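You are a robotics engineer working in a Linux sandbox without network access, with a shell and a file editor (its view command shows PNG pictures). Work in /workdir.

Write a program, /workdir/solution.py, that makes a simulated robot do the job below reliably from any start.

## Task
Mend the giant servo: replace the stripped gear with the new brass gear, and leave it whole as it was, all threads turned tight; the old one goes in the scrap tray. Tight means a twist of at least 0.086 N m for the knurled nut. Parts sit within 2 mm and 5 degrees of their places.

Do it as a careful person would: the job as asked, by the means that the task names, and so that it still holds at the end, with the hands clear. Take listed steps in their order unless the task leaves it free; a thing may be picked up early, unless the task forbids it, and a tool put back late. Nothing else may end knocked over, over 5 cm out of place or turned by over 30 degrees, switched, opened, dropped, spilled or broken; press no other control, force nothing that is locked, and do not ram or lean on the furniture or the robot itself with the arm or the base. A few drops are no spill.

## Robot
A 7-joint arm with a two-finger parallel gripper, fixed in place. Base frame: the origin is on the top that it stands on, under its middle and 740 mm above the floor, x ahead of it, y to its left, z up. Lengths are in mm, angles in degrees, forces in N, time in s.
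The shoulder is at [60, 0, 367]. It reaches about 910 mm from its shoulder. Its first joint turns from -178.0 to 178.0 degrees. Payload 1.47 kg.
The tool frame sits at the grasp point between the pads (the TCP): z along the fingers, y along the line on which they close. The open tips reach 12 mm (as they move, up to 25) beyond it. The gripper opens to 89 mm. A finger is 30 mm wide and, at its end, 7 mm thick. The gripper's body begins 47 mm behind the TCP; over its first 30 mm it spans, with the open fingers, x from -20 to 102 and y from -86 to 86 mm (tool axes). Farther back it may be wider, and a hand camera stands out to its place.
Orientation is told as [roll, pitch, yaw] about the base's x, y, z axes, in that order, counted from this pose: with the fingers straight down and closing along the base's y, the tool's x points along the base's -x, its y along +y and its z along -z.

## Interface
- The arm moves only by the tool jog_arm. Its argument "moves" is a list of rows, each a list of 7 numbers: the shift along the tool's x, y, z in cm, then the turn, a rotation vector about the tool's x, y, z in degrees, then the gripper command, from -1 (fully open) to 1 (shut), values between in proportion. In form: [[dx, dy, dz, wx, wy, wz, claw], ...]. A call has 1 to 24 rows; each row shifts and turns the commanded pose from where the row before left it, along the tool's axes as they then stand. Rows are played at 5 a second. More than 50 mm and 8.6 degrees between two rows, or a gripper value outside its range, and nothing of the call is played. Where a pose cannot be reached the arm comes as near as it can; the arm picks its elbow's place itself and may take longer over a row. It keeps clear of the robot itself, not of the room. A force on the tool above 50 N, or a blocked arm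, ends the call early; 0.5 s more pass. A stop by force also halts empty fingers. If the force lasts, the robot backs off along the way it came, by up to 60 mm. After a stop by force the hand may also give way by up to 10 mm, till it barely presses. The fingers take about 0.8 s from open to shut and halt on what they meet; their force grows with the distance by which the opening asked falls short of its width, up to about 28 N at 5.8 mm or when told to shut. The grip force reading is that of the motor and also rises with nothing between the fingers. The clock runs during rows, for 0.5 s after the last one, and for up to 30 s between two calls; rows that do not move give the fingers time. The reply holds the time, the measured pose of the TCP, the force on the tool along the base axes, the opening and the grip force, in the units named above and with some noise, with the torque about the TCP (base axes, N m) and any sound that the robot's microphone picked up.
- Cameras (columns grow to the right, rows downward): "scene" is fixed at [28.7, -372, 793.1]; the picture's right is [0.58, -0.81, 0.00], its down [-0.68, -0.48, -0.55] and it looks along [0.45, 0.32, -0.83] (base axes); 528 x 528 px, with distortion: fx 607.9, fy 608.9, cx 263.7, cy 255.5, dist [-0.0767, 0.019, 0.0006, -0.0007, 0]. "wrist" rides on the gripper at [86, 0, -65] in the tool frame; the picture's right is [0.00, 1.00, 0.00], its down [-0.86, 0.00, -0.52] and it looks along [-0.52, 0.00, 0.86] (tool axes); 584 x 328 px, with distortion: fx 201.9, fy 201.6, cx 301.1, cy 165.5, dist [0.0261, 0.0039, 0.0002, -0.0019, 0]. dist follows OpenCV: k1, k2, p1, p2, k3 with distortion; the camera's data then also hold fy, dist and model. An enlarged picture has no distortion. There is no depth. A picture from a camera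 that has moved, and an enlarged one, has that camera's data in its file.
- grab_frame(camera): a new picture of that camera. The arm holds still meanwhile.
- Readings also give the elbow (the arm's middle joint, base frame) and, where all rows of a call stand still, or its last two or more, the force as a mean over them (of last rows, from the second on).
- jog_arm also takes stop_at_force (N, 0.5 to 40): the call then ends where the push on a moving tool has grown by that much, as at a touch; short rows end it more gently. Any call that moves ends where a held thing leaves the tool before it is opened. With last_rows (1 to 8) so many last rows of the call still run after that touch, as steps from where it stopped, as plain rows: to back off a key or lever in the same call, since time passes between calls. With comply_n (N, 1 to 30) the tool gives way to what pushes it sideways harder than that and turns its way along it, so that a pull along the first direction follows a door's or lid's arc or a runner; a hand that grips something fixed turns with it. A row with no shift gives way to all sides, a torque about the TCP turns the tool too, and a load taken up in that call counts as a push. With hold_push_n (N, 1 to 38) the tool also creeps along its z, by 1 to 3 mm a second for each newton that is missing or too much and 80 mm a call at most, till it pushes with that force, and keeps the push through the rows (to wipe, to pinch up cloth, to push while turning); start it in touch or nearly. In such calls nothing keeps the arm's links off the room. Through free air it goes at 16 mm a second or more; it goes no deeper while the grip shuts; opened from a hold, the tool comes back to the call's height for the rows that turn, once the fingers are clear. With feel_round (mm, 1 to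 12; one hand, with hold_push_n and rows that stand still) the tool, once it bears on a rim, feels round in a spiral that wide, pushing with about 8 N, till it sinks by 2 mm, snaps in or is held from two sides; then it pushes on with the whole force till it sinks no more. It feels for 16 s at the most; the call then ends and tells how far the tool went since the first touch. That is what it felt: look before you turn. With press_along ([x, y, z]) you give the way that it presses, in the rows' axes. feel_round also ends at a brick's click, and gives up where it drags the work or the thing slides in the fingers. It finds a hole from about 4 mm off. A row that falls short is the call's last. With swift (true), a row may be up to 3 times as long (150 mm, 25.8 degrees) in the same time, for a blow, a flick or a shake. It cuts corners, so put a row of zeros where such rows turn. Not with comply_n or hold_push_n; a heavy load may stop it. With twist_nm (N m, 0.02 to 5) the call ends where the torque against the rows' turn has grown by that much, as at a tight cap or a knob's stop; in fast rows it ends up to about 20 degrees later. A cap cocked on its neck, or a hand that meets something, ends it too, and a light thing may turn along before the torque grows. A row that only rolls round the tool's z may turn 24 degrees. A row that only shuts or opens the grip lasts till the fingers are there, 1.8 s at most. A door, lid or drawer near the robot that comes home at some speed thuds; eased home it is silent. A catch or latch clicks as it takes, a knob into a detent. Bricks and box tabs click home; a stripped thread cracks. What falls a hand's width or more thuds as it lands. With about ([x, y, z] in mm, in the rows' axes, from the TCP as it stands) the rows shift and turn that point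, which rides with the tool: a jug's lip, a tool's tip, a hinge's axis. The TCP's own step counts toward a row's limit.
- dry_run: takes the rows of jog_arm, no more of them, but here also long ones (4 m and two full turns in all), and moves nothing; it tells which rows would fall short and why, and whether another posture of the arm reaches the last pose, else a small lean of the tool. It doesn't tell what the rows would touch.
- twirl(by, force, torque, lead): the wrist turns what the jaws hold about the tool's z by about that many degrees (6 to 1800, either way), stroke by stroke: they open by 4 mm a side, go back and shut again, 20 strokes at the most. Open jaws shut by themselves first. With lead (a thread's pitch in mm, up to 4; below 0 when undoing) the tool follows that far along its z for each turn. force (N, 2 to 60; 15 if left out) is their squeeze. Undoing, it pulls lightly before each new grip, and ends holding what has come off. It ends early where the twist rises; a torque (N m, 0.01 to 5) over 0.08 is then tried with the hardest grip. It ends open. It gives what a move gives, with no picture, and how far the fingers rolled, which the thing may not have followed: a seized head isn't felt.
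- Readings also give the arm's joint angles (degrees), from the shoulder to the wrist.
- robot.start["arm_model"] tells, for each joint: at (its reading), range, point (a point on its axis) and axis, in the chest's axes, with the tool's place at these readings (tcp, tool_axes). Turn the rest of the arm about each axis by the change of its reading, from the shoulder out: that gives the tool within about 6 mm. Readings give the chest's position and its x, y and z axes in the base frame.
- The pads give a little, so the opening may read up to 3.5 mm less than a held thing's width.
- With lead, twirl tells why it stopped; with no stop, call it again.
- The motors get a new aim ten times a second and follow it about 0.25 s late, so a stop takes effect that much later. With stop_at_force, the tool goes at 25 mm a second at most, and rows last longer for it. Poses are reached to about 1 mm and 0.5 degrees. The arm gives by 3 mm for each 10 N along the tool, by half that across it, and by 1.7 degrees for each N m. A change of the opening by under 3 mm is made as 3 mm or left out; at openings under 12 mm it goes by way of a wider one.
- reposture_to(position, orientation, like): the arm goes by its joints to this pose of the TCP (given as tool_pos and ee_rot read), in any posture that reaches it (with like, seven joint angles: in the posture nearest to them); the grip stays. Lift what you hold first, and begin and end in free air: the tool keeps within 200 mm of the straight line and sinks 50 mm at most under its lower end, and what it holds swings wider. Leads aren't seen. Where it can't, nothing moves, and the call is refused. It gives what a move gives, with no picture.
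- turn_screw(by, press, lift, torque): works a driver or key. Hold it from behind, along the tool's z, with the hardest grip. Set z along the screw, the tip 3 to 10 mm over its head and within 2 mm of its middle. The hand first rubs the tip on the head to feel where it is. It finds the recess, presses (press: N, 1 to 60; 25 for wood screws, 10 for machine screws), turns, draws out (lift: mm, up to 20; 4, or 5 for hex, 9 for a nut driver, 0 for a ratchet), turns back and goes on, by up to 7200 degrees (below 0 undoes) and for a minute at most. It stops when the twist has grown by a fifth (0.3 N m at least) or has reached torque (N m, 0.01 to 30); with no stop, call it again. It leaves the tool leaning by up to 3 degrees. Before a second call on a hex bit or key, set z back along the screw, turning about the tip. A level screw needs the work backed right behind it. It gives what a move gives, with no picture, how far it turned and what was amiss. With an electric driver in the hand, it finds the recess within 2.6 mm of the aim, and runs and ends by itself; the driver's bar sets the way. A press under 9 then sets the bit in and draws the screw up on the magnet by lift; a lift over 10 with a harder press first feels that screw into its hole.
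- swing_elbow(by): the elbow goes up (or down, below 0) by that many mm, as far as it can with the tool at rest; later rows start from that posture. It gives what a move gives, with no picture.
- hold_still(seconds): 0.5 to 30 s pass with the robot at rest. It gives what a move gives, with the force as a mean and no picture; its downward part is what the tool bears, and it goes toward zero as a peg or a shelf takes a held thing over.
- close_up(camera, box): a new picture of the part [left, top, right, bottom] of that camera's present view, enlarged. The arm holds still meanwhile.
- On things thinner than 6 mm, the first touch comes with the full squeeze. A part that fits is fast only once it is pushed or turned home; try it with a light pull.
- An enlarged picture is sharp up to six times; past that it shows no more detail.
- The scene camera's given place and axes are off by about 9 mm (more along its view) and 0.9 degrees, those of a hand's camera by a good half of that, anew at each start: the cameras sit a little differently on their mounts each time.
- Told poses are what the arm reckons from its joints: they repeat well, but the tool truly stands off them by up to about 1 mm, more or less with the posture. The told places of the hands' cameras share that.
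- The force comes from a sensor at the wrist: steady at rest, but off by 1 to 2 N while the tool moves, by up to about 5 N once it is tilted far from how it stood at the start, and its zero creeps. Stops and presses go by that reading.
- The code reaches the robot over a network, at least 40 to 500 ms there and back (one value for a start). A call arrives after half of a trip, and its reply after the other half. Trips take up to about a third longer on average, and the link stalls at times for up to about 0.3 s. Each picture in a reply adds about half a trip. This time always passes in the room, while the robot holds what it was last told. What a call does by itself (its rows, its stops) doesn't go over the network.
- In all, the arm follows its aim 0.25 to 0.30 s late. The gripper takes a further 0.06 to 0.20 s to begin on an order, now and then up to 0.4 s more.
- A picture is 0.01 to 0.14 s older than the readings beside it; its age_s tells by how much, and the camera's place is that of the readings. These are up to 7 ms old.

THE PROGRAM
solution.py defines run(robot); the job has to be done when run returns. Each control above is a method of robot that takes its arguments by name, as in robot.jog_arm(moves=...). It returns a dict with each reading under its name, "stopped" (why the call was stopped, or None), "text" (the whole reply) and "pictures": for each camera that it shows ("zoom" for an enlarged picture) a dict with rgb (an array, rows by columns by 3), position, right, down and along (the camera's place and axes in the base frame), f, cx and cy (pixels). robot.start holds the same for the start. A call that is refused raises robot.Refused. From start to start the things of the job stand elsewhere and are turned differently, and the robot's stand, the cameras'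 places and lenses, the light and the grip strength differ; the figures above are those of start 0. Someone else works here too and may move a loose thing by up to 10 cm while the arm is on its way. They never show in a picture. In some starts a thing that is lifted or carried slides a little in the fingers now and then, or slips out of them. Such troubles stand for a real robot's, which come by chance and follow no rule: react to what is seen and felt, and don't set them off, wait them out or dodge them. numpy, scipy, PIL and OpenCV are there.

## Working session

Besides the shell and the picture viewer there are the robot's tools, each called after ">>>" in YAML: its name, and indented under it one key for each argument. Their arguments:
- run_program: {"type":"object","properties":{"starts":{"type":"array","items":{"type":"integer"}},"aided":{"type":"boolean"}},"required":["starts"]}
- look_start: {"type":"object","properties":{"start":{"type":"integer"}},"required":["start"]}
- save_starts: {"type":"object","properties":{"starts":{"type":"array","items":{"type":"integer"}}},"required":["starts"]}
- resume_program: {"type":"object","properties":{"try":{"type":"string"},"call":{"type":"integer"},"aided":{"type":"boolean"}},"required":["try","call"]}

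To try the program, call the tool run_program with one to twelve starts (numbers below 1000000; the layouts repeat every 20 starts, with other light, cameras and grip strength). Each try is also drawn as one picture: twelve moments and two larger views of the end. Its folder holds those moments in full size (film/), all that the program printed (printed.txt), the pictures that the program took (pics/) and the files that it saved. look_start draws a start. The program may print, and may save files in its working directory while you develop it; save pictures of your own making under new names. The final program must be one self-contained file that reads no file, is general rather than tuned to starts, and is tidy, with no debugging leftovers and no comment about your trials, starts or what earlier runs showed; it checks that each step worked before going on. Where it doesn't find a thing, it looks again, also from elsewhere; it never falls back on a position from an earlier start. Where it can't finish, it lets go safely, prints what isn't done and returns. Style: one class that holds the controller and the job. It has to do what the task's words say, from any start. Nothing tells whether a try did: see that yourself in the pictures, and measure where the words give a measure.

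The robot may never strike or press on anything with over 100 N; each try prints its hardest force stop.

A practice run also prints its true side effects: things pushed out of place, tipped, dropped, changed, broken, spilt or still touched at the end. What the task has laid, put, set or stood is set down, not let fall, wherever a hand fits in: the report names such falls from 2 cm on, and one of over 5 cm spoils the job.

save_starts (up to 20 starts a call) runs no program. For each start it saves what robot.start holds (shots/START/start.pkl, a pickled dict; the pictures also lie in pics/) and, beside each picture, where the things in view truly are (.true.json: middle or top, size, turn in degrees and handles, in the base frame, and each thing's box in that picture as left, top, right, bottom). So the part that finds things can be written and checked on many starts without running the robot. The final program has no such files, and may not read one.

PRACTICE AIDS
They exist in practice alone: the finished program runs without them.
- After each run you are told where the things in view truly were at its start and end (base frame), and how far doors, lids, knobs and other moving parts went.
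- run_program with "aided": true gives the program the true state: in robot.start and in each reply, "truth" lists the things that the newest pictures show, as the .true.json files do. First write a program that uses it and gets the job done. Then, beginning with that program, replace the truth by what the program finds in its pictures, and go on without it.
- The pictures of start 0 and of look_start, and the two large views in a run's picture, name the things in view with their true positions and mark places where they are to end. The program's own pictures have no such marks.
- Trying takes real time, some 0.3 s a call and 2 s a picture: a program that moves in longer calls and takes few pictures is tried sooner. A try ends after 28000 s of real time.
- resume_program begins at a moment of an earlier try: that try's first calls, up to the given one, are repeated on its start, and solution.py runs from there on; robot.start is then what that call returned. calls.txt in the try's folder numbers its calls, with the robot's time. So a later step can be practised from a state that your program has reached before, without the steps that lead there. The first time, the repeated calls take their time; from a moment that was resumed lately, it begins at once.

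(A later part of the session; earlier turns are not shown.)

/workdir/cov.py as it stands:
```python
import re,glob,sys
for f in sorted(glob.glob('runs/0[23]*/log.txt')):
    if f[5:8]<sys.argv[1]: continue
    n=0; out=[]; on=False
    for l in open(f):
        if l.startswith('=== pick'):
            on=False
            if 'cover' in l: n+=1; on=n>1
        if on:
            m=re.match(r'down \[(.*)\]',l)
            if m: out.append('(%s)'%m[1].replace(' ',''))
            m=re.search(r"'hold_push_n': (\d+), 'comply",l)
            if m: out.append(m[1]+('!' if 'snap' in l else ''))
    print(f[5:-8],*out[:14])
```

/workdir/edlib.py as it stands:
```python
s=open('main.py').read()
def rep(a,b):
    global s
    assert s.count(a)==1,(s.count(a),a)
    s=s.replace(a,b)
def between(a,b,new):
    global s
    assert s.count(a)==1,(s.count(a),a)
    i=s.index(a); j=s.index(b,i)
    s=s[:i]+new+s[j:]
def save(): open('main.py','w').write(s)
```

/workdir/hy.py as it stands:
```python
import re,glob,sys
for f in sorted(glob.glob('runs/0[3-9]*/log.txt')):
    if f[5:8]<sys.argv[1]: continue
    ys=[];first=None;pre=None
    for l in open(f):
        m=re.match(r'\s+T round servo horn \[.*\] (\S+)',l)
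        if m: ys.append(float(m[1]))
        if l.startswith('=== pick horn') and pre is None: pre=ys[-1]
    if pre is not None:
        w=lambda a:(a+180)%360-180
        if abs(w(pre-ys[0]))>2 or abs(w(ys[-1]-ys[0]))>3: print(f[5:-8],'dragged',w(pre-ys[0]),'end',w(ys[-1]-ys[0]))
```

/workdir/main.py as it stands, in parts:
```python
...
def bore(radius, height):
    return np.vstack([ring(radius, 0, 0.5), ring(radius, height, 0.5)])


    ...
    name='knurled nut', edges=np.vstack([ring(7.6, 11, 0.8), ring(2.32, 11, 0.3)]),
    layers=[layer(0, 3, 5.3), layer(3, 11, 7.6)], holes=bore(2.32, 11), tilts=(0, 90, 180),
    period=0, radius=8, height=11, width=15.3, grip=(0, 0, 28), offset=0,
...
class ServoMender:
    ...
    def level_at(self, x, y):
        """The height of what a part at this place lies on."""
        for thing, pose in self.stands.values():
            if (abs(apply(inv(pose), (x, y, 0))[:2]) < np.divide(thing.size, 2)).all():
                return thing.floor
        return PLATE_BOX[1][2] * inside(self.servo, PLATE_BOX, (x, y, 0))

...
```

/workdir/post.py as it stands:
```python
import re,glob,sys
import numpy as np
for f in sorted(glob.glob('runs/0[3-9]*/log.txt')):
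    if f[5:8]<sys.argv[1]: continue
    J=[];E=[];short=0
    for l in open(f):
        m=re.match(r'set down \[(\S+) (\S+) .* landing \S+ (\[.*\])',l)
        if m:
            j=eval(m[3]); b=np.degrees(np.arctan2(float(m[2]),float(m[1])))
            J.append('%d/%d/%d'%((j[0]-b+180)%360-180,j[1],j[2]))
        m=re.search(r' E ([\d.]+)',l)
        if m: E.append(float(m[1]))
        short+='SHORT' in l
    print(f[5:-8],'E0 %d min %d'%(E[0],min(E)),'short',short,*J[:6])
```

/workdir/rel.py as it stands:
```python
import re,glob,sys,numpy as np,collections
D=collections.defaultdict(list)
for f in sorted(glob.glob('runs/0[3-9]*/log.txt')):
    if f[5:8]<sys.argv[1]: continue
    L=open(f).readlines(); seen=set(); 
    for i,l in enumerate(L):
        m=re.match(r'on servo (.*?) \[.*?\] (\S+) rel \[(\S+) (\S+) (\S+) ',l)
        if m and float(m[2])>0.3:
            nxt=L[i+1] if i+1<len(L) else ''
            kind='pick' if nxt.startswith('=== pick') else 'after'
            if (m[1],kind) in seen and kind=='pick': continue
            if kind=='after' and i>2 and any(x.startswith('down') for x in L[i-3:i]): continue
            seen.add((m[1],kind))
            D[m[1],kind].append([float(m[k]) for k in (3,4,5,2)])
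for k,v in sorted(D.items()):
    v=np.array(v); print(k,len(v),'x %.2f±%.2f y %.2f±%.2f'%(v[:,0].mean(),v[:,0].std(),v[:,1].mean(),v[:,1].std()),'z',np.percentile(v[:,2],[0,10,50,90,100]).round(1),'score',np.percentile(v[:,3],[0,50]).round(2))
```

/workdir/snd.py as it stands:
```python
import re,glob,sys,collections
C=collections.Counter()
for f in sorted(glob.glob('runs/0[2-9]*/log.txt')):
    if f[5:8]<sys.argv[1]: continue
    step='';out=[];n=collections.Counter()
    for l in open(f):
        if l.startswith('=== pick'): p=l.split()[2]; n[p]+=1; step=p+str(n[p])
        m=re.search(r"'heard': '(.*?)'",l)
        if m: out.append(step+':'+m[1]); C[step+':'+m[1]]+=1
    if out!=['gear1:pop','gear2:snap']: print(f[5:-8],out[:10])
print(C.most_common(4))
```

```bash
cd /workdir && sed -n 900,1390p main.py
```

```text
    def glance(self, part):
        """The pose of a part on its pin or post, as one view shows it; None if it does not."""
        home = self.home(part)
        view = self.zoom(apply(home, (*part.grip[:2], 0.7 * part.height)), part.radius + 7)
        pose, score = locate(view, part, home, 0.6, np.arange(-1, 9, 0.4), 3 if part is COVER else 180)
        note('on servo', part.name, pose, score, 'rel', inv(home) @ pose)  # DEV
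        return pose if score > LIKELY else None

    def see_on_servo(self, part):
        """The pose of a part on its pin or post, seen from up to three sides; None if it is not there."""
        hand, pose = self.tool, self.glance(part)
        for turn in (50, -50):
            if pose is None:
                self.move(hand @ upright(0, 0, 0, turn))
                pose = self.glance(part)
                self.move(hand)
        return pose

    def credit(self, part, pose, views):
        """From 0 to 1: whether a part could lie in this pose, and whether the views show its colour there."""
        middle = waist(part)
        core = apply(pose, middle + circle(0.3 * part.width, 18))
        colour = max(likeness(sample(self.against_table(view), project(view, core)), part).mean() for view in views)
        note('colour', colour)  # DEV
        return np.clip(colour / 0.3, 0, 1) * self.vacancy(part, apply(pose, middle))

    def stood(self, part, sightings):
        """The pose of an upright part from sightings of it."""
        x, y, z = crossing(sightings, (0, 0, part.height)) - (0, 0, part.height)
        level = self.level_at(x, y)
        note('stood', np.array([x, y, z]), level, len(sightings))  # DEV
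        return upright(x, y, level if abs(z - level) < 3.5 else max(z, 0), yaw_of(sightings[0][1]))

    def examine(self, part, guess):
        """How a loose part lies near a guess, and the match: seen from two sides if plainly upright, else three."""
        middle, levels, views, yaws = apply(guess, waist(part)), (0, TRAY.floor, BOARD.floor), [], []

        def look():
            self.look_over(*middle[:2], used=yaws)
            yaws.append(yaw_of(self.tool))
            views.append(self.zoom(middle, part.radius + 14))
            return views[-1]

        standing, score = locate(look(), part, guess, 36 if part is COVER else 13, (0, 7))
        pose, fit = lie_of(views, part, middle[:2], levels)
        note('examine', part.name, standing, score, 'lie', pose, fit)  # DEV
        if score < SURE and fit * self.credit(part, pose, views) < FAINT - 0.05:
            return pose, 0
        middle = apply(standing if score > SURE else pose, waist(part))
        if score * self.credit(part, standing, views) > SURE + 0.15 and tilt_of(pose) < 5:
            again, confirmed = locate(look(), part, standing, 7, swing=6)
            if confirmed > SURE:
                return self.stood(part, list(zip(views, (standing, again)))), score
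        while len(views) < 3:
            look()
        pose, score = lie_of(views, part, middle[:2], levels)
        note('examine3', part.name, pose, apply(pose, waist(part)), score, np.array(yaws))  # DEV
        if tilt_of(pose) < 5:
            found = sorted(((view, *locate(view, part, pose, 3)) for view in views), key=lambda entry: -entry[2])
            score = found[0][2] - (SURE - LIKELY)
            pose = self.stood(part, [found[0][:2]] + [entry[:2] for entry in found[1:] if entry[2] > LIKELY])
        return pose, score * self.credit(part, pose, views)

    def find(self, part):
        """The pose of a part, with the hand left over it."""
        self.set_jaws(part.width + 12)
        self.straighten()
        best, lead = None, FAINT
        for guess in self.guesses(part):
            if self.on_servo(part, guess):
                x, y, z = apply(guess, (part.grip[0], 0, part.height + 35))
                self.travel(hand_at(x, y, max(CRUISE - 12, z), self.work_yaw()))
                self.resight()
                pose = self.see_on_servo(part)
                if pose is not None:
                    self.poses[part.name] = self.home(part)
                    return pose
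                continue
            pose, score = self.examine(part, guess)
            score /= 1 + sum(norm(apply(pose, waist(part)) - at) < 6 for at, _ in self.blocked) / 8
            if score > lead:
                best, lead = pose, score
            if score > LIKELY:
                break
        else:
            if best is None:
                raise RuntimeError(f'the {part.name} was not found')
            self.look_over(*apply(best, waist(part))[:2])
        self.remember(part, best)
        return best

    # ------------------------------------------------------------------------ moving parts

    def off_centre(self, part):
        """Where along the tool's x an upright part is best held."""
        return part.offset * hand_at(0, 0, 0, self.work_yaw())[:, 0] @ self.servo[:, 0]

    def plan_grasp(self, part, pose, view):
        """The hand's pose and opening with the most room round a loose part.

        A part that has fallen over is taken across its axis, so that leaning the hand can stand it up.
        """
        solid, middle, axis = apply(pose, hull(part)), apply(pose, waist(part)), pose[:3, 2]
        cv2.fillConvexPoly(self.bare(view), cv2.convexHull(project(view, middle + 1.2 * (solid - middle)).astype(np.int32)), 1)
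        heading = np.degrees(np.arctan2(pose[1, 0], pose[0, 0]))
        if tilt_of(pose) < 5:
            usual, period = heading + self.work_yaw() - yaw_of(self.home(part)), 360 if part is HORN else part.period or 1
            lean, centred, depth = 0, self.off_centre(part), part.grip[2] - waist(part)[2]
        else:
            usual, period = heading + 90, 1
            lean, centred, depth = (LEANS[0], 11, 19.5) if part is HORN and axis[2] < -0.9 else (0, -8, 19.5)
        offsets, options = np.array([-11, -8, -4, 0, 4, 8, 11]), []
        for turn in range(0, 360, 90 if part is COVER else 6):
            yaw = usual + turn
            hand = hand_at(*middle, yaw, lean) @ frame((0, 0, -depth))
            gap = 2 * abs(apply(inv(hand), solid)[:, 1]).max() + 12
            shifts = -np.outer(offsets, hand[:3, 0])
            tips = (apply(hand, [(-15, 0, FINGER_REACH), (15, 0, FINGER_REACH)]) + shifts[:, None])[..., 2].min(1)
            shifts[:, 2] += np.maximum(0, solid[:, 2].min() + 1.5 - tips)
            toward, askew, _ = axis @ hand_at(0, 0, 0, yaw)[:3, :3]
            costs = (self.crowding(part, hand, shifts, gap, [view]) + abs(offsets - centred) / 12
                     + 2 * np.sqrt(abs(askew)) + 1.3 * (toward < -0.1) + 1.5 * (part is COVER and turn % 180 > 0)
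                     + abs(wrap(yaw - yaw_of(self.tool))) / 900 + abs(wrap(turn, period)) / 300
                     + sum(norm(at - middle) < 6 and abs(wrap(yaw - turn, 180)) < 25 for at, turn in self.blocked))
            options.append((costs.min(), frame(shifts[costs.argmin()]) @ hand, gap))
        cost, hand, gap = min(options, key=lambda option: option[0])
        note('costs', np.array([[round(yaw_of(h)), round(c, 1)] for c, h, _ in options[::1 if part is COVER else 5]]).T)  # DEV
        note('plan', pose, 'hand', hand, 'middle in hand', apply(inv(hand), middle), 'gap', gap, 'cost', cost)  # DEV
        return hand, gap

    def approach(self, part, pose):
        """Bring the open hand close over a loose part; gives the part's pose and the hand's pose for the grip."""
        view = self.wide()
        self.note_stands(view)
        hand, gap = self.plan_grasp(part, pose, view)
        self.set_jaws(gap)
        self.travel(raised(hand, apply(pose, hull(part))[:, 2].max() + 38 - hand[2, 3]))
        sight = np.linspace(apply(pose, waist(part)), (self.tool @ self.mount)[:3, 3], 30)
        if tilt_of(pose) > 5 or inside(self.servo, SERVO_BOXES[1], sight).any():
            return pose, hand
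        view = self.zoom(apply(pose, (part.grip[0], 0, 0.7 * part.height)), part.radius + 7)
        seen, score = locate(view, part, pose, 4, swing=6)
        note('near', seen, score)  # DEV
        if score < LIKELY:
            raise RuntimeError(f'the {part.name} is not where it was seen')
        return seen, frame(apply(seen, part.grip) - apply(pose, part.grip)) @ hand

    def pick(self, part, pose):
        """Grip a part that has been found, and lift it."""
        note('=== pick', part.name)  # DEV
        fitted = self.on_servo(part, pose)
        if fitted:
            height = part.seat[2] if pose[2, 3] < part.seat[2] + 3 else pose[2, 3] - 0.5
            pose = upright(*self.home(part)[:2, 3], height, yaw_of(pose))
            goal = hand_at(*apply(pose, part.grip), self.work_yaw()) @ frame((-self.off_centre(part), 0, 0))
            if part is OUTPUT or part is STRIPPED:
                self.seats[part.name] = upright(*part.seat, yaw_of(pose) - yaw_of(self.servo))
                self.seats[BRASS.name] = self.seats[STRIPPED.name]
        else:
            pose, goal = self.approach(part, pose)
        reached = self.move(raised(goal, 6), 5, stop_at_force=4) and self.move(goal, 3, stop_at_force=4)
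        if reached:
            self.grip(0)
        gap, span = self.reply['finger_gap'], np.ptp(apply(inv(goal) @ pose, hull(part))[:, 1])
        if not reached or gap < 5 or (tilt_of(pose) < 5 and abs(gap - span) > 3):
            self.blocked.append((apply(pose, waist(part)), yaw_of(goal)))
            if reached:
                self.let_go(part)
            self.withdraw()
            raise RuntimeError(f'the {part.name} could not be gripped')
        if fitted and part is NUT:
            pose = raised(self.home(NUT), self.unscrew(pose[2, 3] - part.seat[2]))
        self.part, self.held = part, inv(self.tool) @ pose
        self.held[1, 3] -= apply(self.held, waist(part))[1]
        self.rise_to(self.tool[2, 3] + (part.entry + 3 if fitted else 12), 6)
        self.withdraw()
        self.inspect(part)

    def askew(self):
        """Whether the held part is far from upright in the straight hand, or is the cover held by its ends."""
        return tilt_of(self.held) < 168 or (self.part is COVER and abs(self.held[1, 1]) < 0.7)

    def inspect(self, part):
        """Measure how an upright part sits in the fingers."""
        if self.askew():
            return
        view = self.zoom(apply(self.tool @ self.held, (*part.grip[:2], 0.7 * part.height)), part.radius + 8)
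        tool = view.told @ inv(self.mount)
        pose, score = locate(view, part, tool @ self.held, 7, swing=4 if part is COVER else 180)
        slid, better = refine(view, part, pose, range(6))
        note('in hand', part.name, 'was', self.held[:3, 3], 'now', (inv(tool) @ pose)[:3, 3], 'yaw', yaw_of(pose) - yaw_of(tool @ self.held), score, 'full', (inv(tool) @ slid)[:3, 3], turn_of(inv(tool) @ slid @ inv(inv(tool) @ pose)), better)  # DEV
        changed = norm((pose - tool @ self.held)[:2, 3]) > 1.5 or tilt_of(inv(pose) @ slid) > 1
        if changed and better > score + 0.12:
            pose, score = slid, better
        if score > SURE:
            self.held = inv(tool) @ pose

    def set_down(self, part, hand, level, lean=0.0):
        """Lower the held part until it stands on this level, and let go."""
        self.travel(hand)
        if norm((self.tool - hand)[:2, 3]) > 12:
            self.blocked.append((hand[:3, 3], yaw_of(hand)))
            raise RuntimeError(f'the place for the {part.name} is out of reach')
        self.inspect(part)
        self.lean_to(lean)
        lowest = apply(self.tool, np.vstack([apply(self.held, hull(part)), hand_points(0)[0]]))[:, 2].min()
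        landing = self.tool[2, 3] + level - lowest
        if self.rise_to(landing + 6, 5, stop_at_force=4):
            self.rise_to(landing - 8, 1.6, stop_at_force=2.5)
        note('set down', self.tool @ self.held, 'lean', lean, 'landing', landing, self.reply['joint angles'])  # DEV
        if self.tool[2, 3] > landing + 10:
            self.blocked.append((hand[:3, 3], yaw_of(hand)))
            self.withdraw()
            raise RuntimeError(f'something was in the way of the {part.name}')
        self.remember(part, self.tool @ self.held)
        self.let_go(part)
        self.withdraw()

    def let_go(self, part):
        self.part = None
        self.grip(max(part.width, self.reply['finger_gap']) + 12)

    def free_spot(self, part, lean, views):
        """The best hand pose for laying a part down, as far as these views show, and what speaks against it."""
        places = apply(self.servo, grid(spread(180, 12) + 16, spread(180, 12), [part.grip[2]]))
        reach = part.radius + 22 + abs(lean) / 5
        patch = circle(np.linspace(0, 1, 5), 24)
        ground = places[:, None] * [1, 1, 0]
        faults = 20 * self.unseen(views, ground + reach * patch, self.bare) + (abs(norm(places[:, :2], axis=1) - 490) > 155)
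        for other, pose in self.neighbours(part):
            faults += norm(places[:, :2] - pose[:2, 3], axis=1) < reach + other.radius + 10
        faults += sum(norm(places[:, :2] - at[:2], axis=1) < 30 for at, _ in self.blocked)
        liking = sum(norm(places[:, :2] - pose[:2, 3], axis=1) for pose in (self.servo, self.tool)) / 800
        liking += self.unseen(self.survey, ground + 70 * patch, self.bare)
        liking += 3 * self.unseen(self.survey, ground + 150 * patch, self.ground)
        sideways = bearing_of(self.servo) + np.array([-100, -80, -60, 60, 80, 100])
        gap, options = self.reply['finger_gap'] + 12, []
        for yaw in sideways if lean > 30 else self.work_yaw() + np.array([0, 90, -90]):
            hands = [hand_at(0, 0, 0, yaw, lean)] + [hand_at(0, 0, 0, yaw + 180)] * int(lean < 0)
            fault = faults + sum(self.crowding(part, hand, places, gap, views) for hand in hands)
            best = np.argmin(fault + liking)
            options.append((fault[best] + liking[best] + abs(wrap(yaw - self.work_yaw())) / 400, fault[best],
                            hand_at(*places[best, :2], CRUISE, yaw)))
        _, fault, hand = min(options, key=lambda option: option[0])
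        note('spot', hand, fault)  # DEV
        return hand, fault

    def park(self, part):
        """Lay the held part on a free patch of the table, which is looked at first, as near upright as may be."""
        toward, _, along = self.held[:3, 2]
        lean = np.clip(wrap(np.degrees(np.arctan2(toward, -along)) - 20) + 20, *LEANS) * self.askew()
        hand, _ = self.free_spot(part, lean, self.survey)
        for _ in range(3):
            self.travel(hand @ frame((-40, 0, 0)))
            hand, fault = self.free_spot(part, lean, [self.wide()])
            if fault < 0.5 + abs(lean) / 100:
                break
        self.set_down(part, hand, 0, lean)

    def take_off(self, part):
        """Take a part off the servo and lay it aside."""
        if self.part is None:
            self.pick(part, self.find(part))
        self.park(part)
        return True

    def find_tray(self):
        """The tray's pose, seen from right over it, and that view."""
        for turn in (None, 0, 90, -90, 180):
            if turn is not None:
                self.rise_to(HIGH)
                self.move(hand_at(*self.servo[:2, 3], HIGH, self.work_yaw() + turn))
            self.note_stands(self.wide())
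            yaws = []
            while TRAY.name in self.stands and len(yaws) < 2:
                self.look_over(*self.stands[TRAY.name][1][:2, 3], 40, yaws)
                view = self.wide()
                if TRAY.name in self.note_stands(view):
                    return self.stands[TRAY.name][1], view
                yaws.append(yaw_of(self.tool))
        raise RuntimeError('the scrap tray was not found')

    def scrap(self, part):
        """Set a part down in the tray; true once it is seen to lie there."""
        if self.part is None:
            pose = self.find(part)
            if not self.on_servo(part, pose):
                middle = apply(pose, waist(part))
                view = self.zoom(middle, part.radius + 14)
                colour = sample(self.against_table(view), project(view, middle + circle(part.radius + 5, 36)))
                note('green', tinted(colour, TRAY).mean())  # DEV
                if tinted(colour, TRAY).mean() > 0.6:
                    return True
            self.pick(part, pose)
        tray, view = self.find_tray()
        places, options = apply(tray, grid([0, -22, 22], [0], [TRAY.floor + part.grip[2]])), []
        for turn in range(-180, 180, 15):
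            yaw = yaw_of(self.tool) + turn
            costs = self.crowding(part, hand_at(0, 0, 0, yaw), places, part.width + 12, [view]) + [0, 0.5, 0.5]
            costs += abs(turn) / 900 + sum(norm(places[:, :2] - at[:2], axis=1) < 10 for at, _ in self.blocked)
            options.append((costs.min(), hand_at(*places[costs.argmin(), :2], CRUISE, yaw)))
        self.set_down(part, min(options, key=lambda option: option[0])[1], TRAY.floor)
        return False

    # ------------------------------------------------------------------------------ fitting

    def fitting_pose(self, part):
        """The tool pose that puts the held part in its place, with the hand as near its usual yaw as may be."""
        home = self.home(part)
        spare = wrap(self.work_yaw() - yaw_of(home @ inv(self.held)))
        if part is HORN:
            spare = spare - np.clip(spare, -110, 110)
        turn = part.period * round(spare / part.period) if 0 < part.period < 360 else spare * (part.period == 0)
        return home @ upright(0, 0, THREAD_START * (part is NUT), turn) @ inv(self.held)

    def lower_onto(self, part, aside):
        """Lower the held part onto its pin or post, feeling for it where it catches; true once it is down.

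        A part that has slid in the fingers is down before the hand is, so one that seems stuck is looked at.
        """
        goal = frame((*aside, 0)) @ self.fitting_pose(part)
        entry = part.entry - THREAD_START * (part is NUT)
        for lift in (5, 3, 2, 1.5, 1):
            if not self.move(raised(goal, entry + lift), 5, stop_at_force=4):
                break
            self.rest()
            if lift < 3 and norm((self.tool - goal)[:2, 3]) < 0.4:
                break
        note('aim', (self.tool - goal)[:3, 3], 'yaw', yaw_of(self.tool) - yaw_of(goal))  # DEV
        for attempt in range(4):
            self.rise_to(goal[2, 3] - 2, 1.8, stop_at_force=5 if attempt else 3)
            left, slack = self.tool[2, 3] - goal[2, 3], part.slack + 0.3 * attempt
            note('down', (self.tool - goal)[:3, 3])  # DEV
            if left > entry + 3 or norm((self.tool - goal)[:2, 3]) > 3:
                break
            seen = self.glance(part) if attempt and left > slack else None
            if left < slack or (seen is not None and (seen - goal @ self.held)[2, 3] < slack):
                return True
            self.jog([np.zeros(6)] * 8, hold_push_n=5, feel_round=2 + attempt)
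        return False

    def mount_part(self, part):
        """Bring the held part down to its seat, aiming a little aside if it does not go; true once it is down."""
        for aside in polar(np.array([0, 0, 1.3, 1.3, 1.3]), np.arange(5) * 120):
            if self.askew():
                break
            self.travel(raised(self.fitting_pose(part), 108 - part.seat[2] - THREAD_START * (part is NUT)))
            self.resight()
            self.inspect(part)
            if not self.askew() and self.lower_onto(part, aside):
                return True
            self.rise_to(self.tool[2, 3] + 20, 6)
        return False

    def fit(self, part):
        """Put a part in its place on the servo; true once it is seen to sit there."""
        if self.part is None:
            self.pick(part, self.find(part))
        if not self.mount_part(part):
            self.park(part)
            return False
        self.part, self.poses[part.name] = None, self.home(part)
        if part is NUT:
            self.tighten()
        self.let_go(part)
        self.rise_to(max(CRUISE - 12, part.seat[2] + part.height + 35))
        pose = self.see_on_servo(part)
        if part is COVER and pose is not None and pose[2, 3] < part.seat[2] + 4.5:
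            self.press_cover()
        elif pose is None or pose[2, 3] > part.seat[2] + 2.5:
            raise RuntimeError(f'the {part.name} is not seated')
        return True

    def press_cover(self):
        """Press on the cover's top, with a fingertip on each side of its boss, until it snaps home."""
        self.set_jaws(21)
        above = hand_at(*apply(self.servo, (18, 0, 72 + FINGER_REACH + 6)), self.work_yaw())
        self.move(raised(above, 22))
        self.move(above, 5, stop_at_force=4)
        self.rise_to(above[2, 3] - 12, 1.5, stop_at_force=3)
        for force in (14, 22, 30, 34):
            if not self.latched:
                self.jog([np.zeros(6)] * 8, hold_push_n=force, comply_n=2)
        self.jog([np.zeros(6)] * 8, hold_push_n=2, comply_n=1)
        self.rise_to(self.tool[2, 3] + 4, 2)
        self.grip(COVER.width + 12)
        self.rise_to(CRUISE - 12)
        if not self.latched:
            raise RuntimeError('the gear cover did not snap home')

    # ------------------------------------------------------------------------------ the nut

    def regrip(self, wrist, lift):
        """Take the nut anew, with the wrist at this angle, where it stands so far over its seat."""
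        self.grip(NUT.width + 9)
        self.roll(wrist - self.wrist_angle())
        self.move(hand_at(*self.servo[:2, 3], NUT.seat[2] + NUT.grip[2] + lift, yaw_of(self.tool)))
        self.grip(0)

    def comes_free(self):
        """Whether a light pull lifts the nut; if not, the hand goes back down."""
        height = self.tool[2, 3]
        if self.rise_to(height + 6, 1.2, stop_at_force=4) or self.tool[2, 3] > height + 2:
            return True
        self.rise_to(height)
        return False

    def unscrew(self, lift):
        """Undo the gripped nut, which stands so far over its seat, and draw it off; gives its new lift."""
        for _ in range(14):
            height = self.tool[2, 3]
            if lift > THREAD_START - 0.8 and self.comes_free():
                return THREAD_START + self.tool[2, 3] - height
            if self.wrist_angle() < -60:
                self.regrip(STROKE, lift)
            turn = self.wrist_angle() + STROKE
            self.roll(-turn)
            lift = min(THREAD_START, lift + PITCH * turn / 360)
        self.let_go(NUT)
        raise RuntimeError('the nut did not come off')

    def tighten(self):
        """Screw the gripped nut down, then wring it until the jaws slip, and measure the twist."""
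        lift = THREAD_START
        if norm(self.held[:2, 3]) > 1.5:
            self.regrip(-STROKE, lift)
        for _ in range(14):
            turn = STROKE - self.wrist_angle()
            if not self.roll(turn, 20, twist_nm=0.07):
                self.regrip(-70, lift)
                idle, twists = self.reply['wrist_torque'][2], []
                for _ in range(14):
                    self.roll(9, 5)
                    twists.append(self.reply['wrist_torque'][2] - max(0, idle))
                note('twists', np.array(twists), idle)  # DEV
                if sorted(twists)[-2] > 1.25 * TIGHT:
                    return
            else:
                lift = max(0, lift - PITCH * turn / 360)
            self.regrip(-STROKE, lift)
        self.let_go(NUT)
        raise RuntimeError('the nut did not come tight')

    # ------------------------------------------------------------------------------ the job

    def persist(self, step):
        """Repeat a step until its checks pass."""
        deadline = self.reply['time'] + PATIENCE
        for _ in range(TRIES):
            try:
                if step():
                    return
            except (RuntimeError, self.robot.Refused) as setback:
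                note('SETBACK', setback)  # DEV
                print(f'Setback: {setback}.')
            if self.reply['time'] > deadline:
                break
        raise RuntimeError('a step failed again and again')

    def stand_clear(self):
        """Lay down whatever is held and raise the hand."""
        for _ in range(TRIES):
            if self.part is not None:
                with suppress(RuntimeError):
                    self.park(self.part)
        self.rise_to(max(CRUISE + 60, self.tool[2, 3]))

    def mend(self):
        """Do the job; if it cannot be done, say what is left."""
        steps = [('find the servo', self.get_bearings)]
        steps += [(f'take off the {part.name}', partial(self.take_off, part)) for part in (NUT, HORN, COVER, OUTPUT)]
        steps += [('put the stripped gear in the scrap tray', partial(self.scrap, STRIPPED))]
        steps += [(f'fit the {part.name}', partial(self.fit, part)) for part in (BRASS, OUTPUT, COVER, HORN, NUT)]
        steps += [('see that the stripped gear is in the scrap tray', partial(self.scrap, STRIPPED)),
                  ('leave the gear cover latched', lambda: self.latched)]
        try:
            while steps:
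                self.persist(steps[0][1])
                steps.pop(0)
            print('The servo is mended.')
        except RuntimeError as failure:
            note('GAVE UP', failure)  # DEV
            print(f'Stopped: {failure}. Not done: {", ".join(text for text, _ in steps)}.')
        self.stand_clear()


def run(robot):
    ServoMender(robot).mend()
```

```bash
cd /workdir && cp main.py main_v8.py && python3 - <<'E'
from edlib import *
rep("shifts[:, 2] += np.maximum(0, solid[:, 2].min() + 1.5 - tips)", "shifts[:, 2] += np.maximum(0, max(solid[:, 2].min(), self.level_at(*middle[:2])) + 1.8 - tips)")
rep("holes=bore(2.32, 11), tilts=(0, 90, 180)", "holes=bore(2.32, 11), tilts=(0, 47, 90, 180)")
save()
E
bash build.sh; cat build.sh; cat dev.py | head -60; cat xrun.py
```

```text
# build.sh [driver]  -> solution.py with dev logging;  build.sh final -> clean file
if [ "$1" = final ]; then grep -v '# DEV$' main.py > solution.py; else cat main.py dev.py ${1:-xrun.py} > solution.py; fi
python3 -m py_compile solution.py


import time as _time
_T0 = _time.time()
def _fmt(a):
    if isinstance(a, np.ndarray) and a.shape == (4, 4):
        return '[%.2f %.2f %.2f | %.1f t%.1f]' % (*a[:3, 3], yaw_of(a), tilt_of(a))
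    if isinstance(a, np.ndarray):
        return str(np.round(a, 2).tolist())
    if isinstance(a, (float, np.floating)):
        return '%.3f' % a
    return str(a)
def note(*a):
    with open('log.txt', 'a') as f:
        print(*map(_fmt, a), file=f)
class Spy:
    def __init__(s, r):
        s._r = r; s.start = r.start; s.Refused = r.Refused; s.n = 0; s.truth = {}; s.see(r.start)
    def see(s, r):
        for t in r.get('truth') or []:
            if 'centre' in t:
                k = (t['centre'], t['yaw'], t['tilt'])
                if s.truth.get(t['name'], {}).get('k') != k:
                    note('        T', t['name'], *k)
                s.truth[t['name']] = dict(t, k=k)
    def __getattr__(s, name):
        def call(**kw):
            r = getattr(s._r, name)(**kw); s.n += 1
            if 'tool_pos' in r and name not in ('grab_frame',):
                ex = {k: v for k, v in r.items() if k in ('heard', 'the tool went since the first touch', 'fingers rolled')}
                o = {k: v for k, v in kw.items() if k != 'moves'}
                note('    #%d' % s.n, r['time'], name[:3], len(kw.get('moves', ())), o or '', r['tool_pos'], r['ee_rot'], 'F', r.get('mean force', r['wrist_force']), 'Tz', r['wrist_torque'][2],
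                     'gap', r['finger_gap'], r['finger_force'], 'J7', r['joint angles'][6], 'E', r['elbow'][2], ex or '', (r['stopped'] or '')[:110], 'SHORT' if 'short' in r['text'] else '')
            else:
                note('    #%d' % s.n, name, kw.get('camera', ''), 'real %.0f' % (_time.time() - _T0), r['text'][:300] if name == 'dry_run' else '')
            s.see(r)
            return r
        return call

def run(robot):
    ServoMender(Spy(robot)).mend()
```

>>> run_program:
  starts: [26,28,33,34,91,73,93,77,37,22,53,54]
  aided: true

```text
start 26: the program ran to its end; ended at 731 s after 415 calls; force stops 0; side effects: none; picture: runs/038_start26/film.png
truly, at the start (base frame, mm): brass gear middle [569.0, -91.0, 8.0], turned -110.0 degrees; round servo horn middle [614.0, 48.0, 78.0], turned 0.0 degrees; gear cover middle [630.0, 48.0, 60.0], turned 0.0 degrees; knurled nut middle [614.0, 48.0, 87.0], turned 0.0 degrees; scrap tray top [630.0, 248.0, 4.0], turned 0.0 degrees; pin board middle [420.0, 58.0, 9.0], turned 0.0 degrees
truly, at the end (base frame, mm): round servo horn middle [614.0, 48.0, 78.0], turned 0.0 degrees; gear cover middle [630.0, 48.0, 60.0], turned 0.0 degrees; knurled nut middle [614.0, 48.0, 87.0], turned 11.0 degrees; stripped gear middle [626.0, 239.0, 12.0], turned -90.0 degrees; scrap tray top [630.0, 248.0, 4.0], turned 0.0 degrees; scrap tray middle [630.0, 248.0, 13.0], turned 0.0 degrees; leaflet middle [603.0, 414.0, 133.0], turned 2.0 degrees; pin board middle [420.0, 58.0, 9.0], turned 0.0 degrees; small battery light middle [930.0, 68.0, 50.0], turned 98.0 degrees
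The servo is mended.

start 28: the program ran to its end; ended at 661 s after 404 calls; force stops 0; side effects: none; picture: runs/038_start28/film.png
truly, at the start (base frame, mm): brass gear middle [267.0, -202.0, 16.0], turned 47.0 degrees; round servo horn middle [464.0, -152.0, 78.0], turned 0.0 degrees; gear cover middle [480.0, -152.0, 60.0], turned 0.0 degrees; knurled nut middle [464.0, -152.0, 87.0], turned 0.0 degrees; scrap tray top [385.0, -59.0, 4.0], turned -177.0 degrees; leaflet middle [443.0, 150.0, 133.0], turned -9.0 degrees; scrap tray middle [385.0, -59.0, 13.0], turned -177.0 degrees
truly, at the end (base frame, mm): round servo horn middle [464.0, -152.0, 78.0], turned -1.0 degrees; gear cover middle [480.0, -152.0, 60.0], turned 0.0 degrees; knurled nut middle [464.0, -152.0, 87.0], turned 36.0 degrees; stripped gear middle [381.0, -69.0, 12.0], turned -120.0 degrees; scrap tray top [385.0, -59.0, 4.0], turned -177.0 degrees; scrap tray middle [385.0, -59.0, 13.0], turned -177.0 degrees; leaflet middle [443.0, 150.0, 133.0], turned -9.0 degrees; pin board middle [242.0, -185.0, 9.0], turned 3.0 degrees; small battery light middle [780.0, -132.0, 50.0], turned 98.0 degrees
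The servo is mended.

start 33: the program ran to its end; ended at 628 s after 405 calls; force stops 0; side effects: none; picture: runs/038_start33/film.png
truly, at the start (base frame, mm): brass gear middle [-45.0, -590.0, 8.0], turned 96.0 degrees; round servo horn middle [48.0, -614.0, 78.0], turned -90.0 degrees; gear cover middle [48.0, -630.0, 60.0], turned -90.0 degrees; knurled nut middle [48.0, -614.0, 87.0], turned -90.0 degrees; scrap tray top [248.0, -630.0, 4.0], turned -90.0 degrees; pin board middle [58.0, -420.0, 9.0], turned -90.0 degrees
truly, at the end (base frame, mm): round servo horn middle [48.0, -614.0, 78.0], turned -91.0 degrees; gear cover middle [48.0, -630.0, 60.0], turned -90.0 degrees; knurled nut middle [48.0, -614.0, 87.0], turned 7.0 degrees; stripped gear middle [239.0, -628.0, 12.0], turned 180.0 degrees; scrap tray top [248.0, -630.0, 4.0], turned -90.0 degrees; scrap tray middle [248.0, -630.0, 13.0], turned -90.0 degrees; leaflet middle [412.0, -622.0, 133.0], turned -87.0 degrees; pin board middle [58.0, -420.0, 9.0], turned -90.0 degrees; small battery light middle [68.0, -930.0, 50.0], turned 8.0 degrees
The servo is mended.

start 34: the program ran to its end; ended at 714 s after 462 calls; force stops 0; side effects: none; picture: runs/038_start34/film.png
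truly, at the start (base frame, mm): brass gear middle [319.0, -353.0, 8.0], turned 177.0 degrees; round servo horn middle [468.0, -400.0, 78.0], turned -45.0 degrees; gear cover middle [480.0, -411.0, 60.0], turned -45.0 degrees; knurled nut middle [468.0, -400.0, 87.0], turned -45.0 degrees; scrap tray top [621.0, -270.0, 4.0], turned -45.0 degrees; pin board middle [338.0, -256.0, 9.0], turned -45.0 degrees
truly, at the end (base frame, mm): round servo horn middle [468.0, -400.0, 78.0], turned -45.0 degrees; gear cover middle [480.0, -411.0, 60.0], turned -45.0 degrees; knurled nut middle [468.0, -400.0, 87.0], turned -152.0 degrees; stripped gear middle [615.0, -273.0, 12.0], turned -135.0 degrees; scrap tray top [621.0, -270.0, 4.0], turned -45.0 degrees; scrap tray middle [621.0, -270.0, 13.0], turned -45.0 degrees; leaflet middle [677.0, -103.0, 133.0], turned -45.0 degrees; pin board middle [338.0, -256.0, 9.0], turned -45.0 degrees; small battery light middle [706.0, -609.0, 50.0], turned 53.0 degrees
Setback: the gear cover is not where it was seen.
Setback: the gear cover did not snap home.
The servo is mended.

start 91: the program ran to its end; ended at 644 s after 391 calls; force stops 0; side effects: none; picture: runs/038_start91/film.png
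truly, at the start (base frame, mm): brass gear middle [456.0, -125.0, 8.0], turned 158.0 degrees; round servo horn middle [414.0, -52.0, 78.0], turned 0.0 degrees; gear cover middle [430.0, -52.0, 60.0], turned 0.0 degrees; knurled nut middle [414.0, -52.0, 87.0], turned 0.0 degrees; scrap tray top [430.0, 148.0, 4.0], turned 0.0 degrees; scrap tray middle [430.0, 148.0, 13.0], turned 0.0 degrees; small battery light middle [730.0, -32.0, 50.0], turned 98.0 degrees; pin board middle [220.0, -42.0, 9.0], turned 0.0 degrees; leaflet middle [455.0, 333.0, 133.0], turned -1.0 degrees
truly, at the end (base frame, mm): round servo horn middle [414.0, -52.0, 78.0], turned -30.0 degrees; gear cover middle [430.0, -52.0, 60.0], turned 0.0 degrees; knurled nut middle [414.0, -52.0, 87.0], turned -80.0 degrees; stripped gear middle [429.0, 142.0, 12.0], turned -90.0 degrees; scrap tray top [430.0, 148.0, 4.0], turned 0.0 degrees; scrap tray middle [430.0, 148.0, 13.0], turned 0.0 degrees; leaflet middle [455.0, 333.0, 133.0], turned -1.0 degrees; pin board middle [220.0, -42.0, 9.0], turned 0.0 degrees; small battery light middle [730.0, -32.0, 50.0], turned 98.0 degrees
The servo is mended.

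start 73: the program ran to its end; ended at 776 s after 471 calls; force stops 0; side effects: none; picture: runs/038_start73/film.png
truly, at the start (base frame, mm): brass gear middle [-45.0, -590.0, 8.0], turned 96.0 degrees; round servo horn middle [48.0, -614.0, 78.0], turned -90.0 degrees; gear cover middle [48.0, -630.0, 60.0], turned -90.0 degrees; knurled nut middle [48.0, -614.0, 87.0], turned -90.0 degrees; scrap tray top [248.0, -630.0, 4.0], turned -90.0 degrees; pin board middle [58.0, -420.0, 9.0], turned -90.0 degrees
truly, at the end (base frame, mm): round servo horn middle [47.0, -614.0, 78.0], turned -90.0 degrees; gear cover middle [48.0, -630.0, 60.0], turned -90.0 degrees; knurled nut middle [48.0, -614.0, 87.0], turned -109.0 degrees; stripped gear middle [239.0, -627.0, 12.0], turned 180.0 degrees; scrap tray top [248.0, -630.0, 4.0], turned -90.0 degrees; scrap tray middle [248.0, -630.0, 13.0], turned -90.0 degrees; leaflet middle [412.0, -622.0, 133.0], turned -87.0 degrees; pin board middle [58.0, -420.0, 9.0], turned -90.0 degrees; small battery light middle [68.0, -930.0, 50.0], turned 8.0 degrees
Setback: the knurled nut slipped out of the fingers.
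Setback: the knurled nut slipped out of the fingers.
Setback: the knurled nut is not where it was seen.
The servo is mended.

start 93: the program ran to its end; ended at 780 s after 408 calls; force stops 0; side effects: none; picture: runs/038_start93/film.png
truly, at the start (base frame, mm): brass gear middle [-45.0, -590.0, 8.0], turned 96.0 degrees; round servo horn middle [48.0, -614.0, 78.0], turned -90.0 degrees; gear cover middle [48.0, -630.0, 60.0], turned -90.0 degrees; knurled nut middle [48.0, -614.0, 87.0], turned -90.0 degrees; scrap tray top [248.0, -630.0, 4.0], turned -90.0 degrees; leaflet middle [412.0, -622.0, 133.0], turned -87.0 degrees; pin board middle [58.0, -420.0, 9.0], turned -90.0 degrees
truly, at the end (base frame, mm): round servo horn middle [47.0, -614.0, 78.0], turned -90.0 degrees; gear cover middle [48.0, -630.0, 60.0], turned -90.0 degrees; knurled nut middle [48.0, -614.0, 87.0], turned 24.0 degrees; stripped gear middle [238.0, -626.0, 12.0], turned 165.0 degrees; scrap tray top [248.0, -630.0, 4.0], turned -90.0 degrees; scrap tray middle [248.0, -630.0, 13.0], turned -90.0 degrees; leaflet middle [412.0, -622.0, 133.0], turned -87.0 degrees; pin board middle [58.0, -420.0, 9.0], turned -90.0 degrees; small battery light middle [68.0, -930.0, 50.0], turned 8.0 degrees
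The servo is mended.

start 77: the program ran to its end; ended at 641 s after 395 calls; force stops 0; side effects: none; picture: runs/038_start77/film.png
truly, at the start (base frame, mm): brass gear middle [401.0, -116.0, 14.0], turned 150.0 degrees; round servo horn middle [364.0, -152.0, 78.0], turned 0.0 degrees; gear cover middle [380.0, -152.0, 60.0], turned 0.0 degrees; knurled nut middle [364.0, -152.0, 87.0], turned 0.0 degrees; scrap tray top [380.0, 48.0, 4.0], turned 0.0 degrees; scrap tray middle [380.0, 48.0, 13.0], turned 0.0 degrees; small battery light middle [680.0, -132.0, 50.0], turned 98.0 degrees; leaflet middle [406.0, 217.0, 133.0], turned -2.0 degrees; pin board middle [170.0, -142.0, 9.0], turned 0.0 degrees
truly, at the end (base frame, mm): round servo horn middle [364.0, -152.0, 78.0], turned 0.0 degrees; gear cover middle [380.0, -152.0, 60.0], turned 0.0 degrees; knurled nut middle [364.0, -152.0, 87.0], turned -72.0 degrees; stripped gear middle [379.0, 40.0, 12.0], turned -90.0 degrees; scrap tray top [380.0, 48.0, 4.0], turned 0.0 degrees; scrap tray middle [380.0, 48.0, 13.0], turned 0.0 degrees; leaflet middle [406.0, 217.0, 133.0], turned -2.0 degrees; pin board middle [170.0, -142.0, 9.0], turned 0.0 degrees; small battery light middle [680.0, -132.0, 50.0], turned 98.0 degrees
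The servo is mended.

start 37: the program ran to its end; ended at 643 s after 397 calls; force stops 0; side effects: none; picture: runs/038_start37/film.png
truly, at the start (base frame, mm): brass gear middle [401.0, -116.0, 14.0], turned 150.0 degrees; round servo horn middle [364.0, -152.0, 78.0], turned 0.0 degrees; gear cover middle [380.0, -152.0, 60.0], turned 0.0 degrees; knurled nut middle [364.0, -152.0, 87.0], turned 0.0 degrees; scrap tray top [380.0, 48.0, 4.0], turned 0.0 degrees; small battery light middle [680.0, -132.0, 50.0], turned 98.0 degrees; scrap tray middle [380.0, 48.0, 13.0], turned 0.0 degrees; pin board middle [170.0, -142.0, 9.0], turned 0.0 degrees; leaflet middle [406.0, 217.0, 133.0], turned -2.0 degrees
truly, at the end (base frame, mm): round servo horn middle [363.0, -152.0, 78.0], turned 0.0 degrees; gear cover middle [380.0, -152.0, 60.0], turned 0.0 degrees; knurled nut middle [364.0, -152.0, 87.0], turned -177.0 degrees; stripped gear middle [377.0, 39.0, 12.0], turned -90.0 degrees; scrap tray top [380.0, 48.0, 4.0], turned 0.0 degrees; scrap tray middle [380.0, 48.0, 13.0], turned 0.0 degrees; leaflet middle [406.0, 217.0, 133.0], turned -2.0 degrees; pin board middle [170.0, -142.0, 9.0], turned 0.0 degrees; small battery light middle [680.0, -132.0, 50.0], turned 98.0 degrees
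The servo is mended.

start 22: the program ran to its end; ended at 709 s after 412 calls; force stops 0; side effects: none; picture: runs/038_start22/film.png
truly, at the start (base frame, mm): brass gear middle [235.0, 342.0, 8.0], turned 104.0 degrees; round servo horn middle [400.0, 397.0, 78.0], turned 45.0 degrees; gear cover middle [412.0, 409.0, 60.0], turned 45.0 degrees; knurled nut middle [400.0, 397.0, 87.0], turned 45.0 degrees; scrap tray top [369.0, 502.0, 4.0], turned 62.0 degrees
truly, at the end (base frame, mm): round servo horn middle [400.0, 397.0, 78.0], turned 45.0 degrees; gear cover middle [412.0, 409.0, 60.0], turned 45.0 degrees; knurled nut middle [400.0, 397.0, 87.0], turned 23.0 degrees; stripped gear middle [374.0, 503.0, 12.0], turned 0.0 degrees; scrap tray top [369.0, 502.0, 4.0], turned 62.0 degrees; scrap tray middle [369.0, 502.0, 13.0], turned 62.0 degrees; leaflet middle [196.0, 646.0, 133.0], turned 61.0 degrees; small battery light middle [610.0, 635.0, 50.0], turned 143.0 degrees; pin board middle [256.0, 267.0, 9.0], turned 45.0 degrees
The servo is mended.

start 53: the program ran to its end; ended at 665 s after 402 calls; force stops 0; side effects: none; picture: runs/038_start53/film.png
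truly, at the start (base frame, mm): brass gear middle [-45.0, -590.0, 8.0], turned 96.0 degrees; round servo horn middle [48.0, -614.0, 78.0], turned -90.0 degrees; gear cover middle [48.0, -630.0, 60.0], turned -90.0 degrees; knurled nut middle [48.0, -614.0, 87.0], turned -90.0 degrees; scrap tray top [248.0, -630.0, 4.0], turned -90.0 degrees; pin board middle [58.0, -420.0, 9.0], turned -90.0 degrees; scrap tray middle [248.0, -630.0, 13.0], turned -90.0 degrees; leaflet middle [412.0, -622.0, 133.0], turned -87.0 degrees
truly, at the end (base frame, mm): round servo horn middle [48.0, -614.0, 78.0], turned -91.0 degrees; gear cover middle [48.0, -630.0, 60.0], turned -90.0 degrees; knurled nut middle [48.0, -614.0, 87.0], turned -174.0 degrees; stripped gear middle [242.0, -626.0, 12.0], turned -180.0 degrees; scrap tray top [248.0, -630.0, 4.0], turned -90.0 degrees; scrap tray middle [248.0, -630.0, 13.0], turned -90.0 degrees; leaflet middle [412.0, -622.0, 133.0], turned -87.0 degrees; pin board middle [58.0, -420.0, 9.0], turned -90.0 degrees; small battery light middle [68.0, -930.0, 50.0], turned 8.0 degrees
The servo is mended.

start 54: the program ran to its end; ended at 743 s after 435 calls; force stops 0; side effects: none; picture: runs/038_start54/film.png
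truly, at the start (base frame, mm): brass gear middle [319.0, -353.0, 8.0], turned 177.0 degrees; round servo horn middle [468.0, -400.0, 78.0], turned -45.0 degrees; gear cover middle [480.0, -411.0, 60.0], turned -45.0 degrees; knurled nut middle [468.0, -400.0, 87.0], turned -45.0 degrees; scrap tray top [621.0, -270.0, 4.0], turned -45.0 degrees; pin board middle [338.0, -256.0, 9.0], turned -45.0 degrees; leaflet middle [677.0, -103.0, 133.0], turned -45.0 degrees
truly, at the end (base frame, mm): round servo horn middle [469.0, -400.0, 78.0], turned -76.0 degrees; gear cover middle [480.0, -411.0, 60.0], turned -45.0 degrees; knurled nut middle [468.0, -400.0, 87.0], turned 32.0 degrees; stripped gear middle [613.0, -273.0, 12.0], turned -135.0 degrees; scrap tray top [621.0, -270.0, 4.0], turned -45.0 degrees; scrap tray middle [621.0, -270.0, 13.0], turned -45.0 degrees; leaflet middle [677.0, -103.0, 133.0], turned -45.0 degrees; pin board middle [338.0, -256.0, 9.0], turned -45.0 degrees; small battery light middle [706.0, -609.0, 50.0], turned 53.0 degrees
Setback: the horn slipped out of the fingers.
Setback: the knurled nut slipped out of the fingers.
The servo is mended.
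```

```bash
cd /workdir; python3 snd.py 038 | cut -c1-200 | head -40; python3 hy.py 038 | cut -c1-200 | head -40; grep -n "T round servo horn" runs/038_start91/log.txt | cut -c1-120 | head -30
```

```text
038_start34 ['gear1:pop', 'gear4:snap']
038_start54 ['horn1:thud', 'gear1:pop', 'gear2:snap', 'knurled2:thud']
038_start73 ['knurled1:thud', 'gear1:pop', 'gear2:snap']
[('gear1:pop', 12), ('gear2:snap', 11), ('gear4:snap', 1), ('horn1:thud', 1)]
038_start54 dragged 0.0 end -31.0
038_start91 dragged 0.0 end -30.0
2:        T round servo horn [414.0, -52.0, 78.0] 0.000 0
154:        T round servo horn [414.0, -53.0, 78.0] 0.000 1
157:        T round servo horn [414.0, -53.0, 97.0] 0.000 1
159:        T round servo horn [414.0, -53.0, 113.0] -1.000 1
161:        T round servo horn [414.0, -52.0, 113.0] -1.000 1
165:        T round servo horn [487.0, 69.0, 113.0] -1.000 1
167:        T round servo horn [487.0, 69.0, 113.0] 0.000 1
170:        T round servo horn [526.0, 68.0, 113.0] -1.000 1
172:        T round servo horn [526.0, 68.0, 114.0] -1.000 1
175:        T round servo horn [526.0, 68.0, 11.0] -1.000 1
177:        T round servo horn [526.0, 68.0, 4.0] -1.000 1
180:        T round servo horn [526.0, 68.0, 4.0] -1.000 0
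499:        T round servo horn [526.0, 69.0, 4.0] -1.000 1
501:        T round servo horn [526.0, 69.0, 16.0] -1.000 1
503:        T round servo horn [525.0, 69.0, 112.0] -1.000 1
505:        T round servo horn [526.0, 69.0, 112.0] -1.000 1
508:        T round servo horn [414.0, -52.0, 111.0] -13.000 0
512:        T round servo horn [414.0, -53.0, 111.0] -13.000 0
515:        T round servo horn [414.0, -52.0, 98.0] -30.000 0
518:        T round servo horn [414.0, -52.0, 96.0] -30.000 0
521:        T round servo horn [414.0, -52.0, 95.0] -30.000 0
526:        T round servo horn [414.0, -52.0, 84.0] -30.000 0
530:        T round servo horn [414.0, -53.0, 78.0] -30.000 0
534:        T round servo horn [414.0, -52.0, 78.0] -30.000 0
```

```bash
cd /workdir && python3 post.py 038 | cut -c1-200 | head -30; python3 cov.py 038 | cut -c1-200 | head -30; python3 rel.py 038 | cut -c1-200 | head -30
```

```text
038_start22 E0 583 min 515 short 0 7/25/0 5/26/0 22/38/-15 24/32/-14 16/50/-12
038_start26 E0 553 min 474 short 0 21/32/-14 9/36/-6 11/28/-6 6/46/-5 27/60/-31
038_start28 E0 660 min 511 short 0 17/47/-19 17/45/-18 16/51/-20 8/26/-8 5/22/-2
038_start33 E0 665 min 461 short 0 -23/44/16 -25/36/15 -27/61/31 -22/43/15 4/61/-12
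038_start34 E0 662 min 489 short 0 -21/32/13 -20/38/14 -29/51/29 9/34/-9 11/56/-16
038_start37 E0 663 min 569 short 0 2/30/-2 3/32/-3 6/37/-7 0/22/0 -2/22/1
038_start53 E0 663 min 453 short 0 -20/35/11 -19/42/12 -26/55/26 -10/34/2 10/63/-22
038_start54 E0 651 min 490 short 0 -28/34/20 -26/40/20 -32/57/35 -15/38/10 11/55/-15
038_start73 E0 653 min 465 short 0 -18/35/9 -16/41/9 -21/58/22 -27/45/21 0/60/-6
038_start77 E0 553 min 553 short 0 -1/30/0 0/33/-1 1/20/0 0/35/-2 -8/22/4
038_start91 E0 559 min 558 short 0 -1/21/-5 -18/37/16 -12/39/11 -9/23/3 -12/28/11
038_start93 E0 663 min 458 short 0 -11/34/3 -22/42/14 -19/40/12 -18/54/15 7/62/-16
038_start22 (0.52,0.67,2.6) (0.22,-0.13,1.4) 14 22! 2
038_start26 (0.67,0.34,5.3) (1.17,0.14,1.2) 14 22! 2
038_start28 (0.61,-0.13,5.4) (0.11,0.27,1.3) 14 22! 2
038_start33 (-0.37,-0.38,11.1) (-0.07,-1.98,1.1) 14 22! 2
038_start34 (-0.11,-0.61,5.3) (1.19,-1.01,2.7) 14 22 30 34 2 (0.7,0.15,4.0) (0.6,-0.85,1.8) 14 22! 2
038_start37 (-0.25,0.13,1.2) 14 22! 2
038_start53 (0.37,-0.24,5.3) (-0.03,-0.64,0.1) 2
038_start54 (0.04,0.1,5.3) (0.24,-0.3,0.9) 14 22! 2
038_start73 (0.21,-0.53,5.3) (-0.09,-0.73,1.2) 14 22! 2
038_start77 (0.3,-0.07,2.9) (0.8,0.73,1.3) 14 22! 2
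038_start91 (0.99,-0.15,6.7) (0.69,0.15,4.7) 14! 2
038_start93 (-0.09,-0.73,11.3) (-0.09,-1.83,1.5) 14 22! 2
('brass gear', 'after') 12 x 0.34±0.44 y -0.09±0.41 z [-0.6 -0.2  0.8  1.4  1.8] score [0.58 0.65]
('gear cover', 'after') 13 x -0.41±0.79 y 0.02±0.19 z [-0.6 -0.5  0.2  0.9  3. ] score [0.58 0.65]
('gear cover', 'pick') 12 x -0.00±0.37 y 0.03±0.14 z [-1.  -0.6 -0.2  0.2  0.2] score [0.66 0.7 ]
('horn', 'after') 12 x -0.20±0.47 y -0.05±0.47 z [-0.6 -0.6 -0.2  0.6  0.6] score [0.84 0.92]
('horn', 'pick') 12 x 0.01±0.38 y -0.02±0.19 z [-0.2 -0.2  0.2  0.6  0.6] score [0.82 0.91]
('knurled nut', 'after') 12 x 0.18±0.38 y -0.34±0.35 z [-0.2  0.2  0.4  1.4  1.4] score [0.7  0.78]
('knurled nut', 'pick') 12 x 0.83±0.19 y 0.02±0.17 z [0.2 0.2 1.  1.4 1.4] score [0.72 0.82]
('output gear', 'after') 12 x 0.60±0.25 y -0.04±0.28 z [-0.2  0.2  0.6  1.4  1.4] score [0.65 0.71]
('output gear', 'pick') 12 x 0.50±0.41 y 0.02±0.13 z [-0.6  0.2  0.6  1.   1. ] score [0.66 0.71]
('stripped gear', 'pick') 12 x 0.52±0.53 y -0.05±0.13 z [-1.   0.2  1.   1.8  1.8] score [0.52 0.6 ]
```

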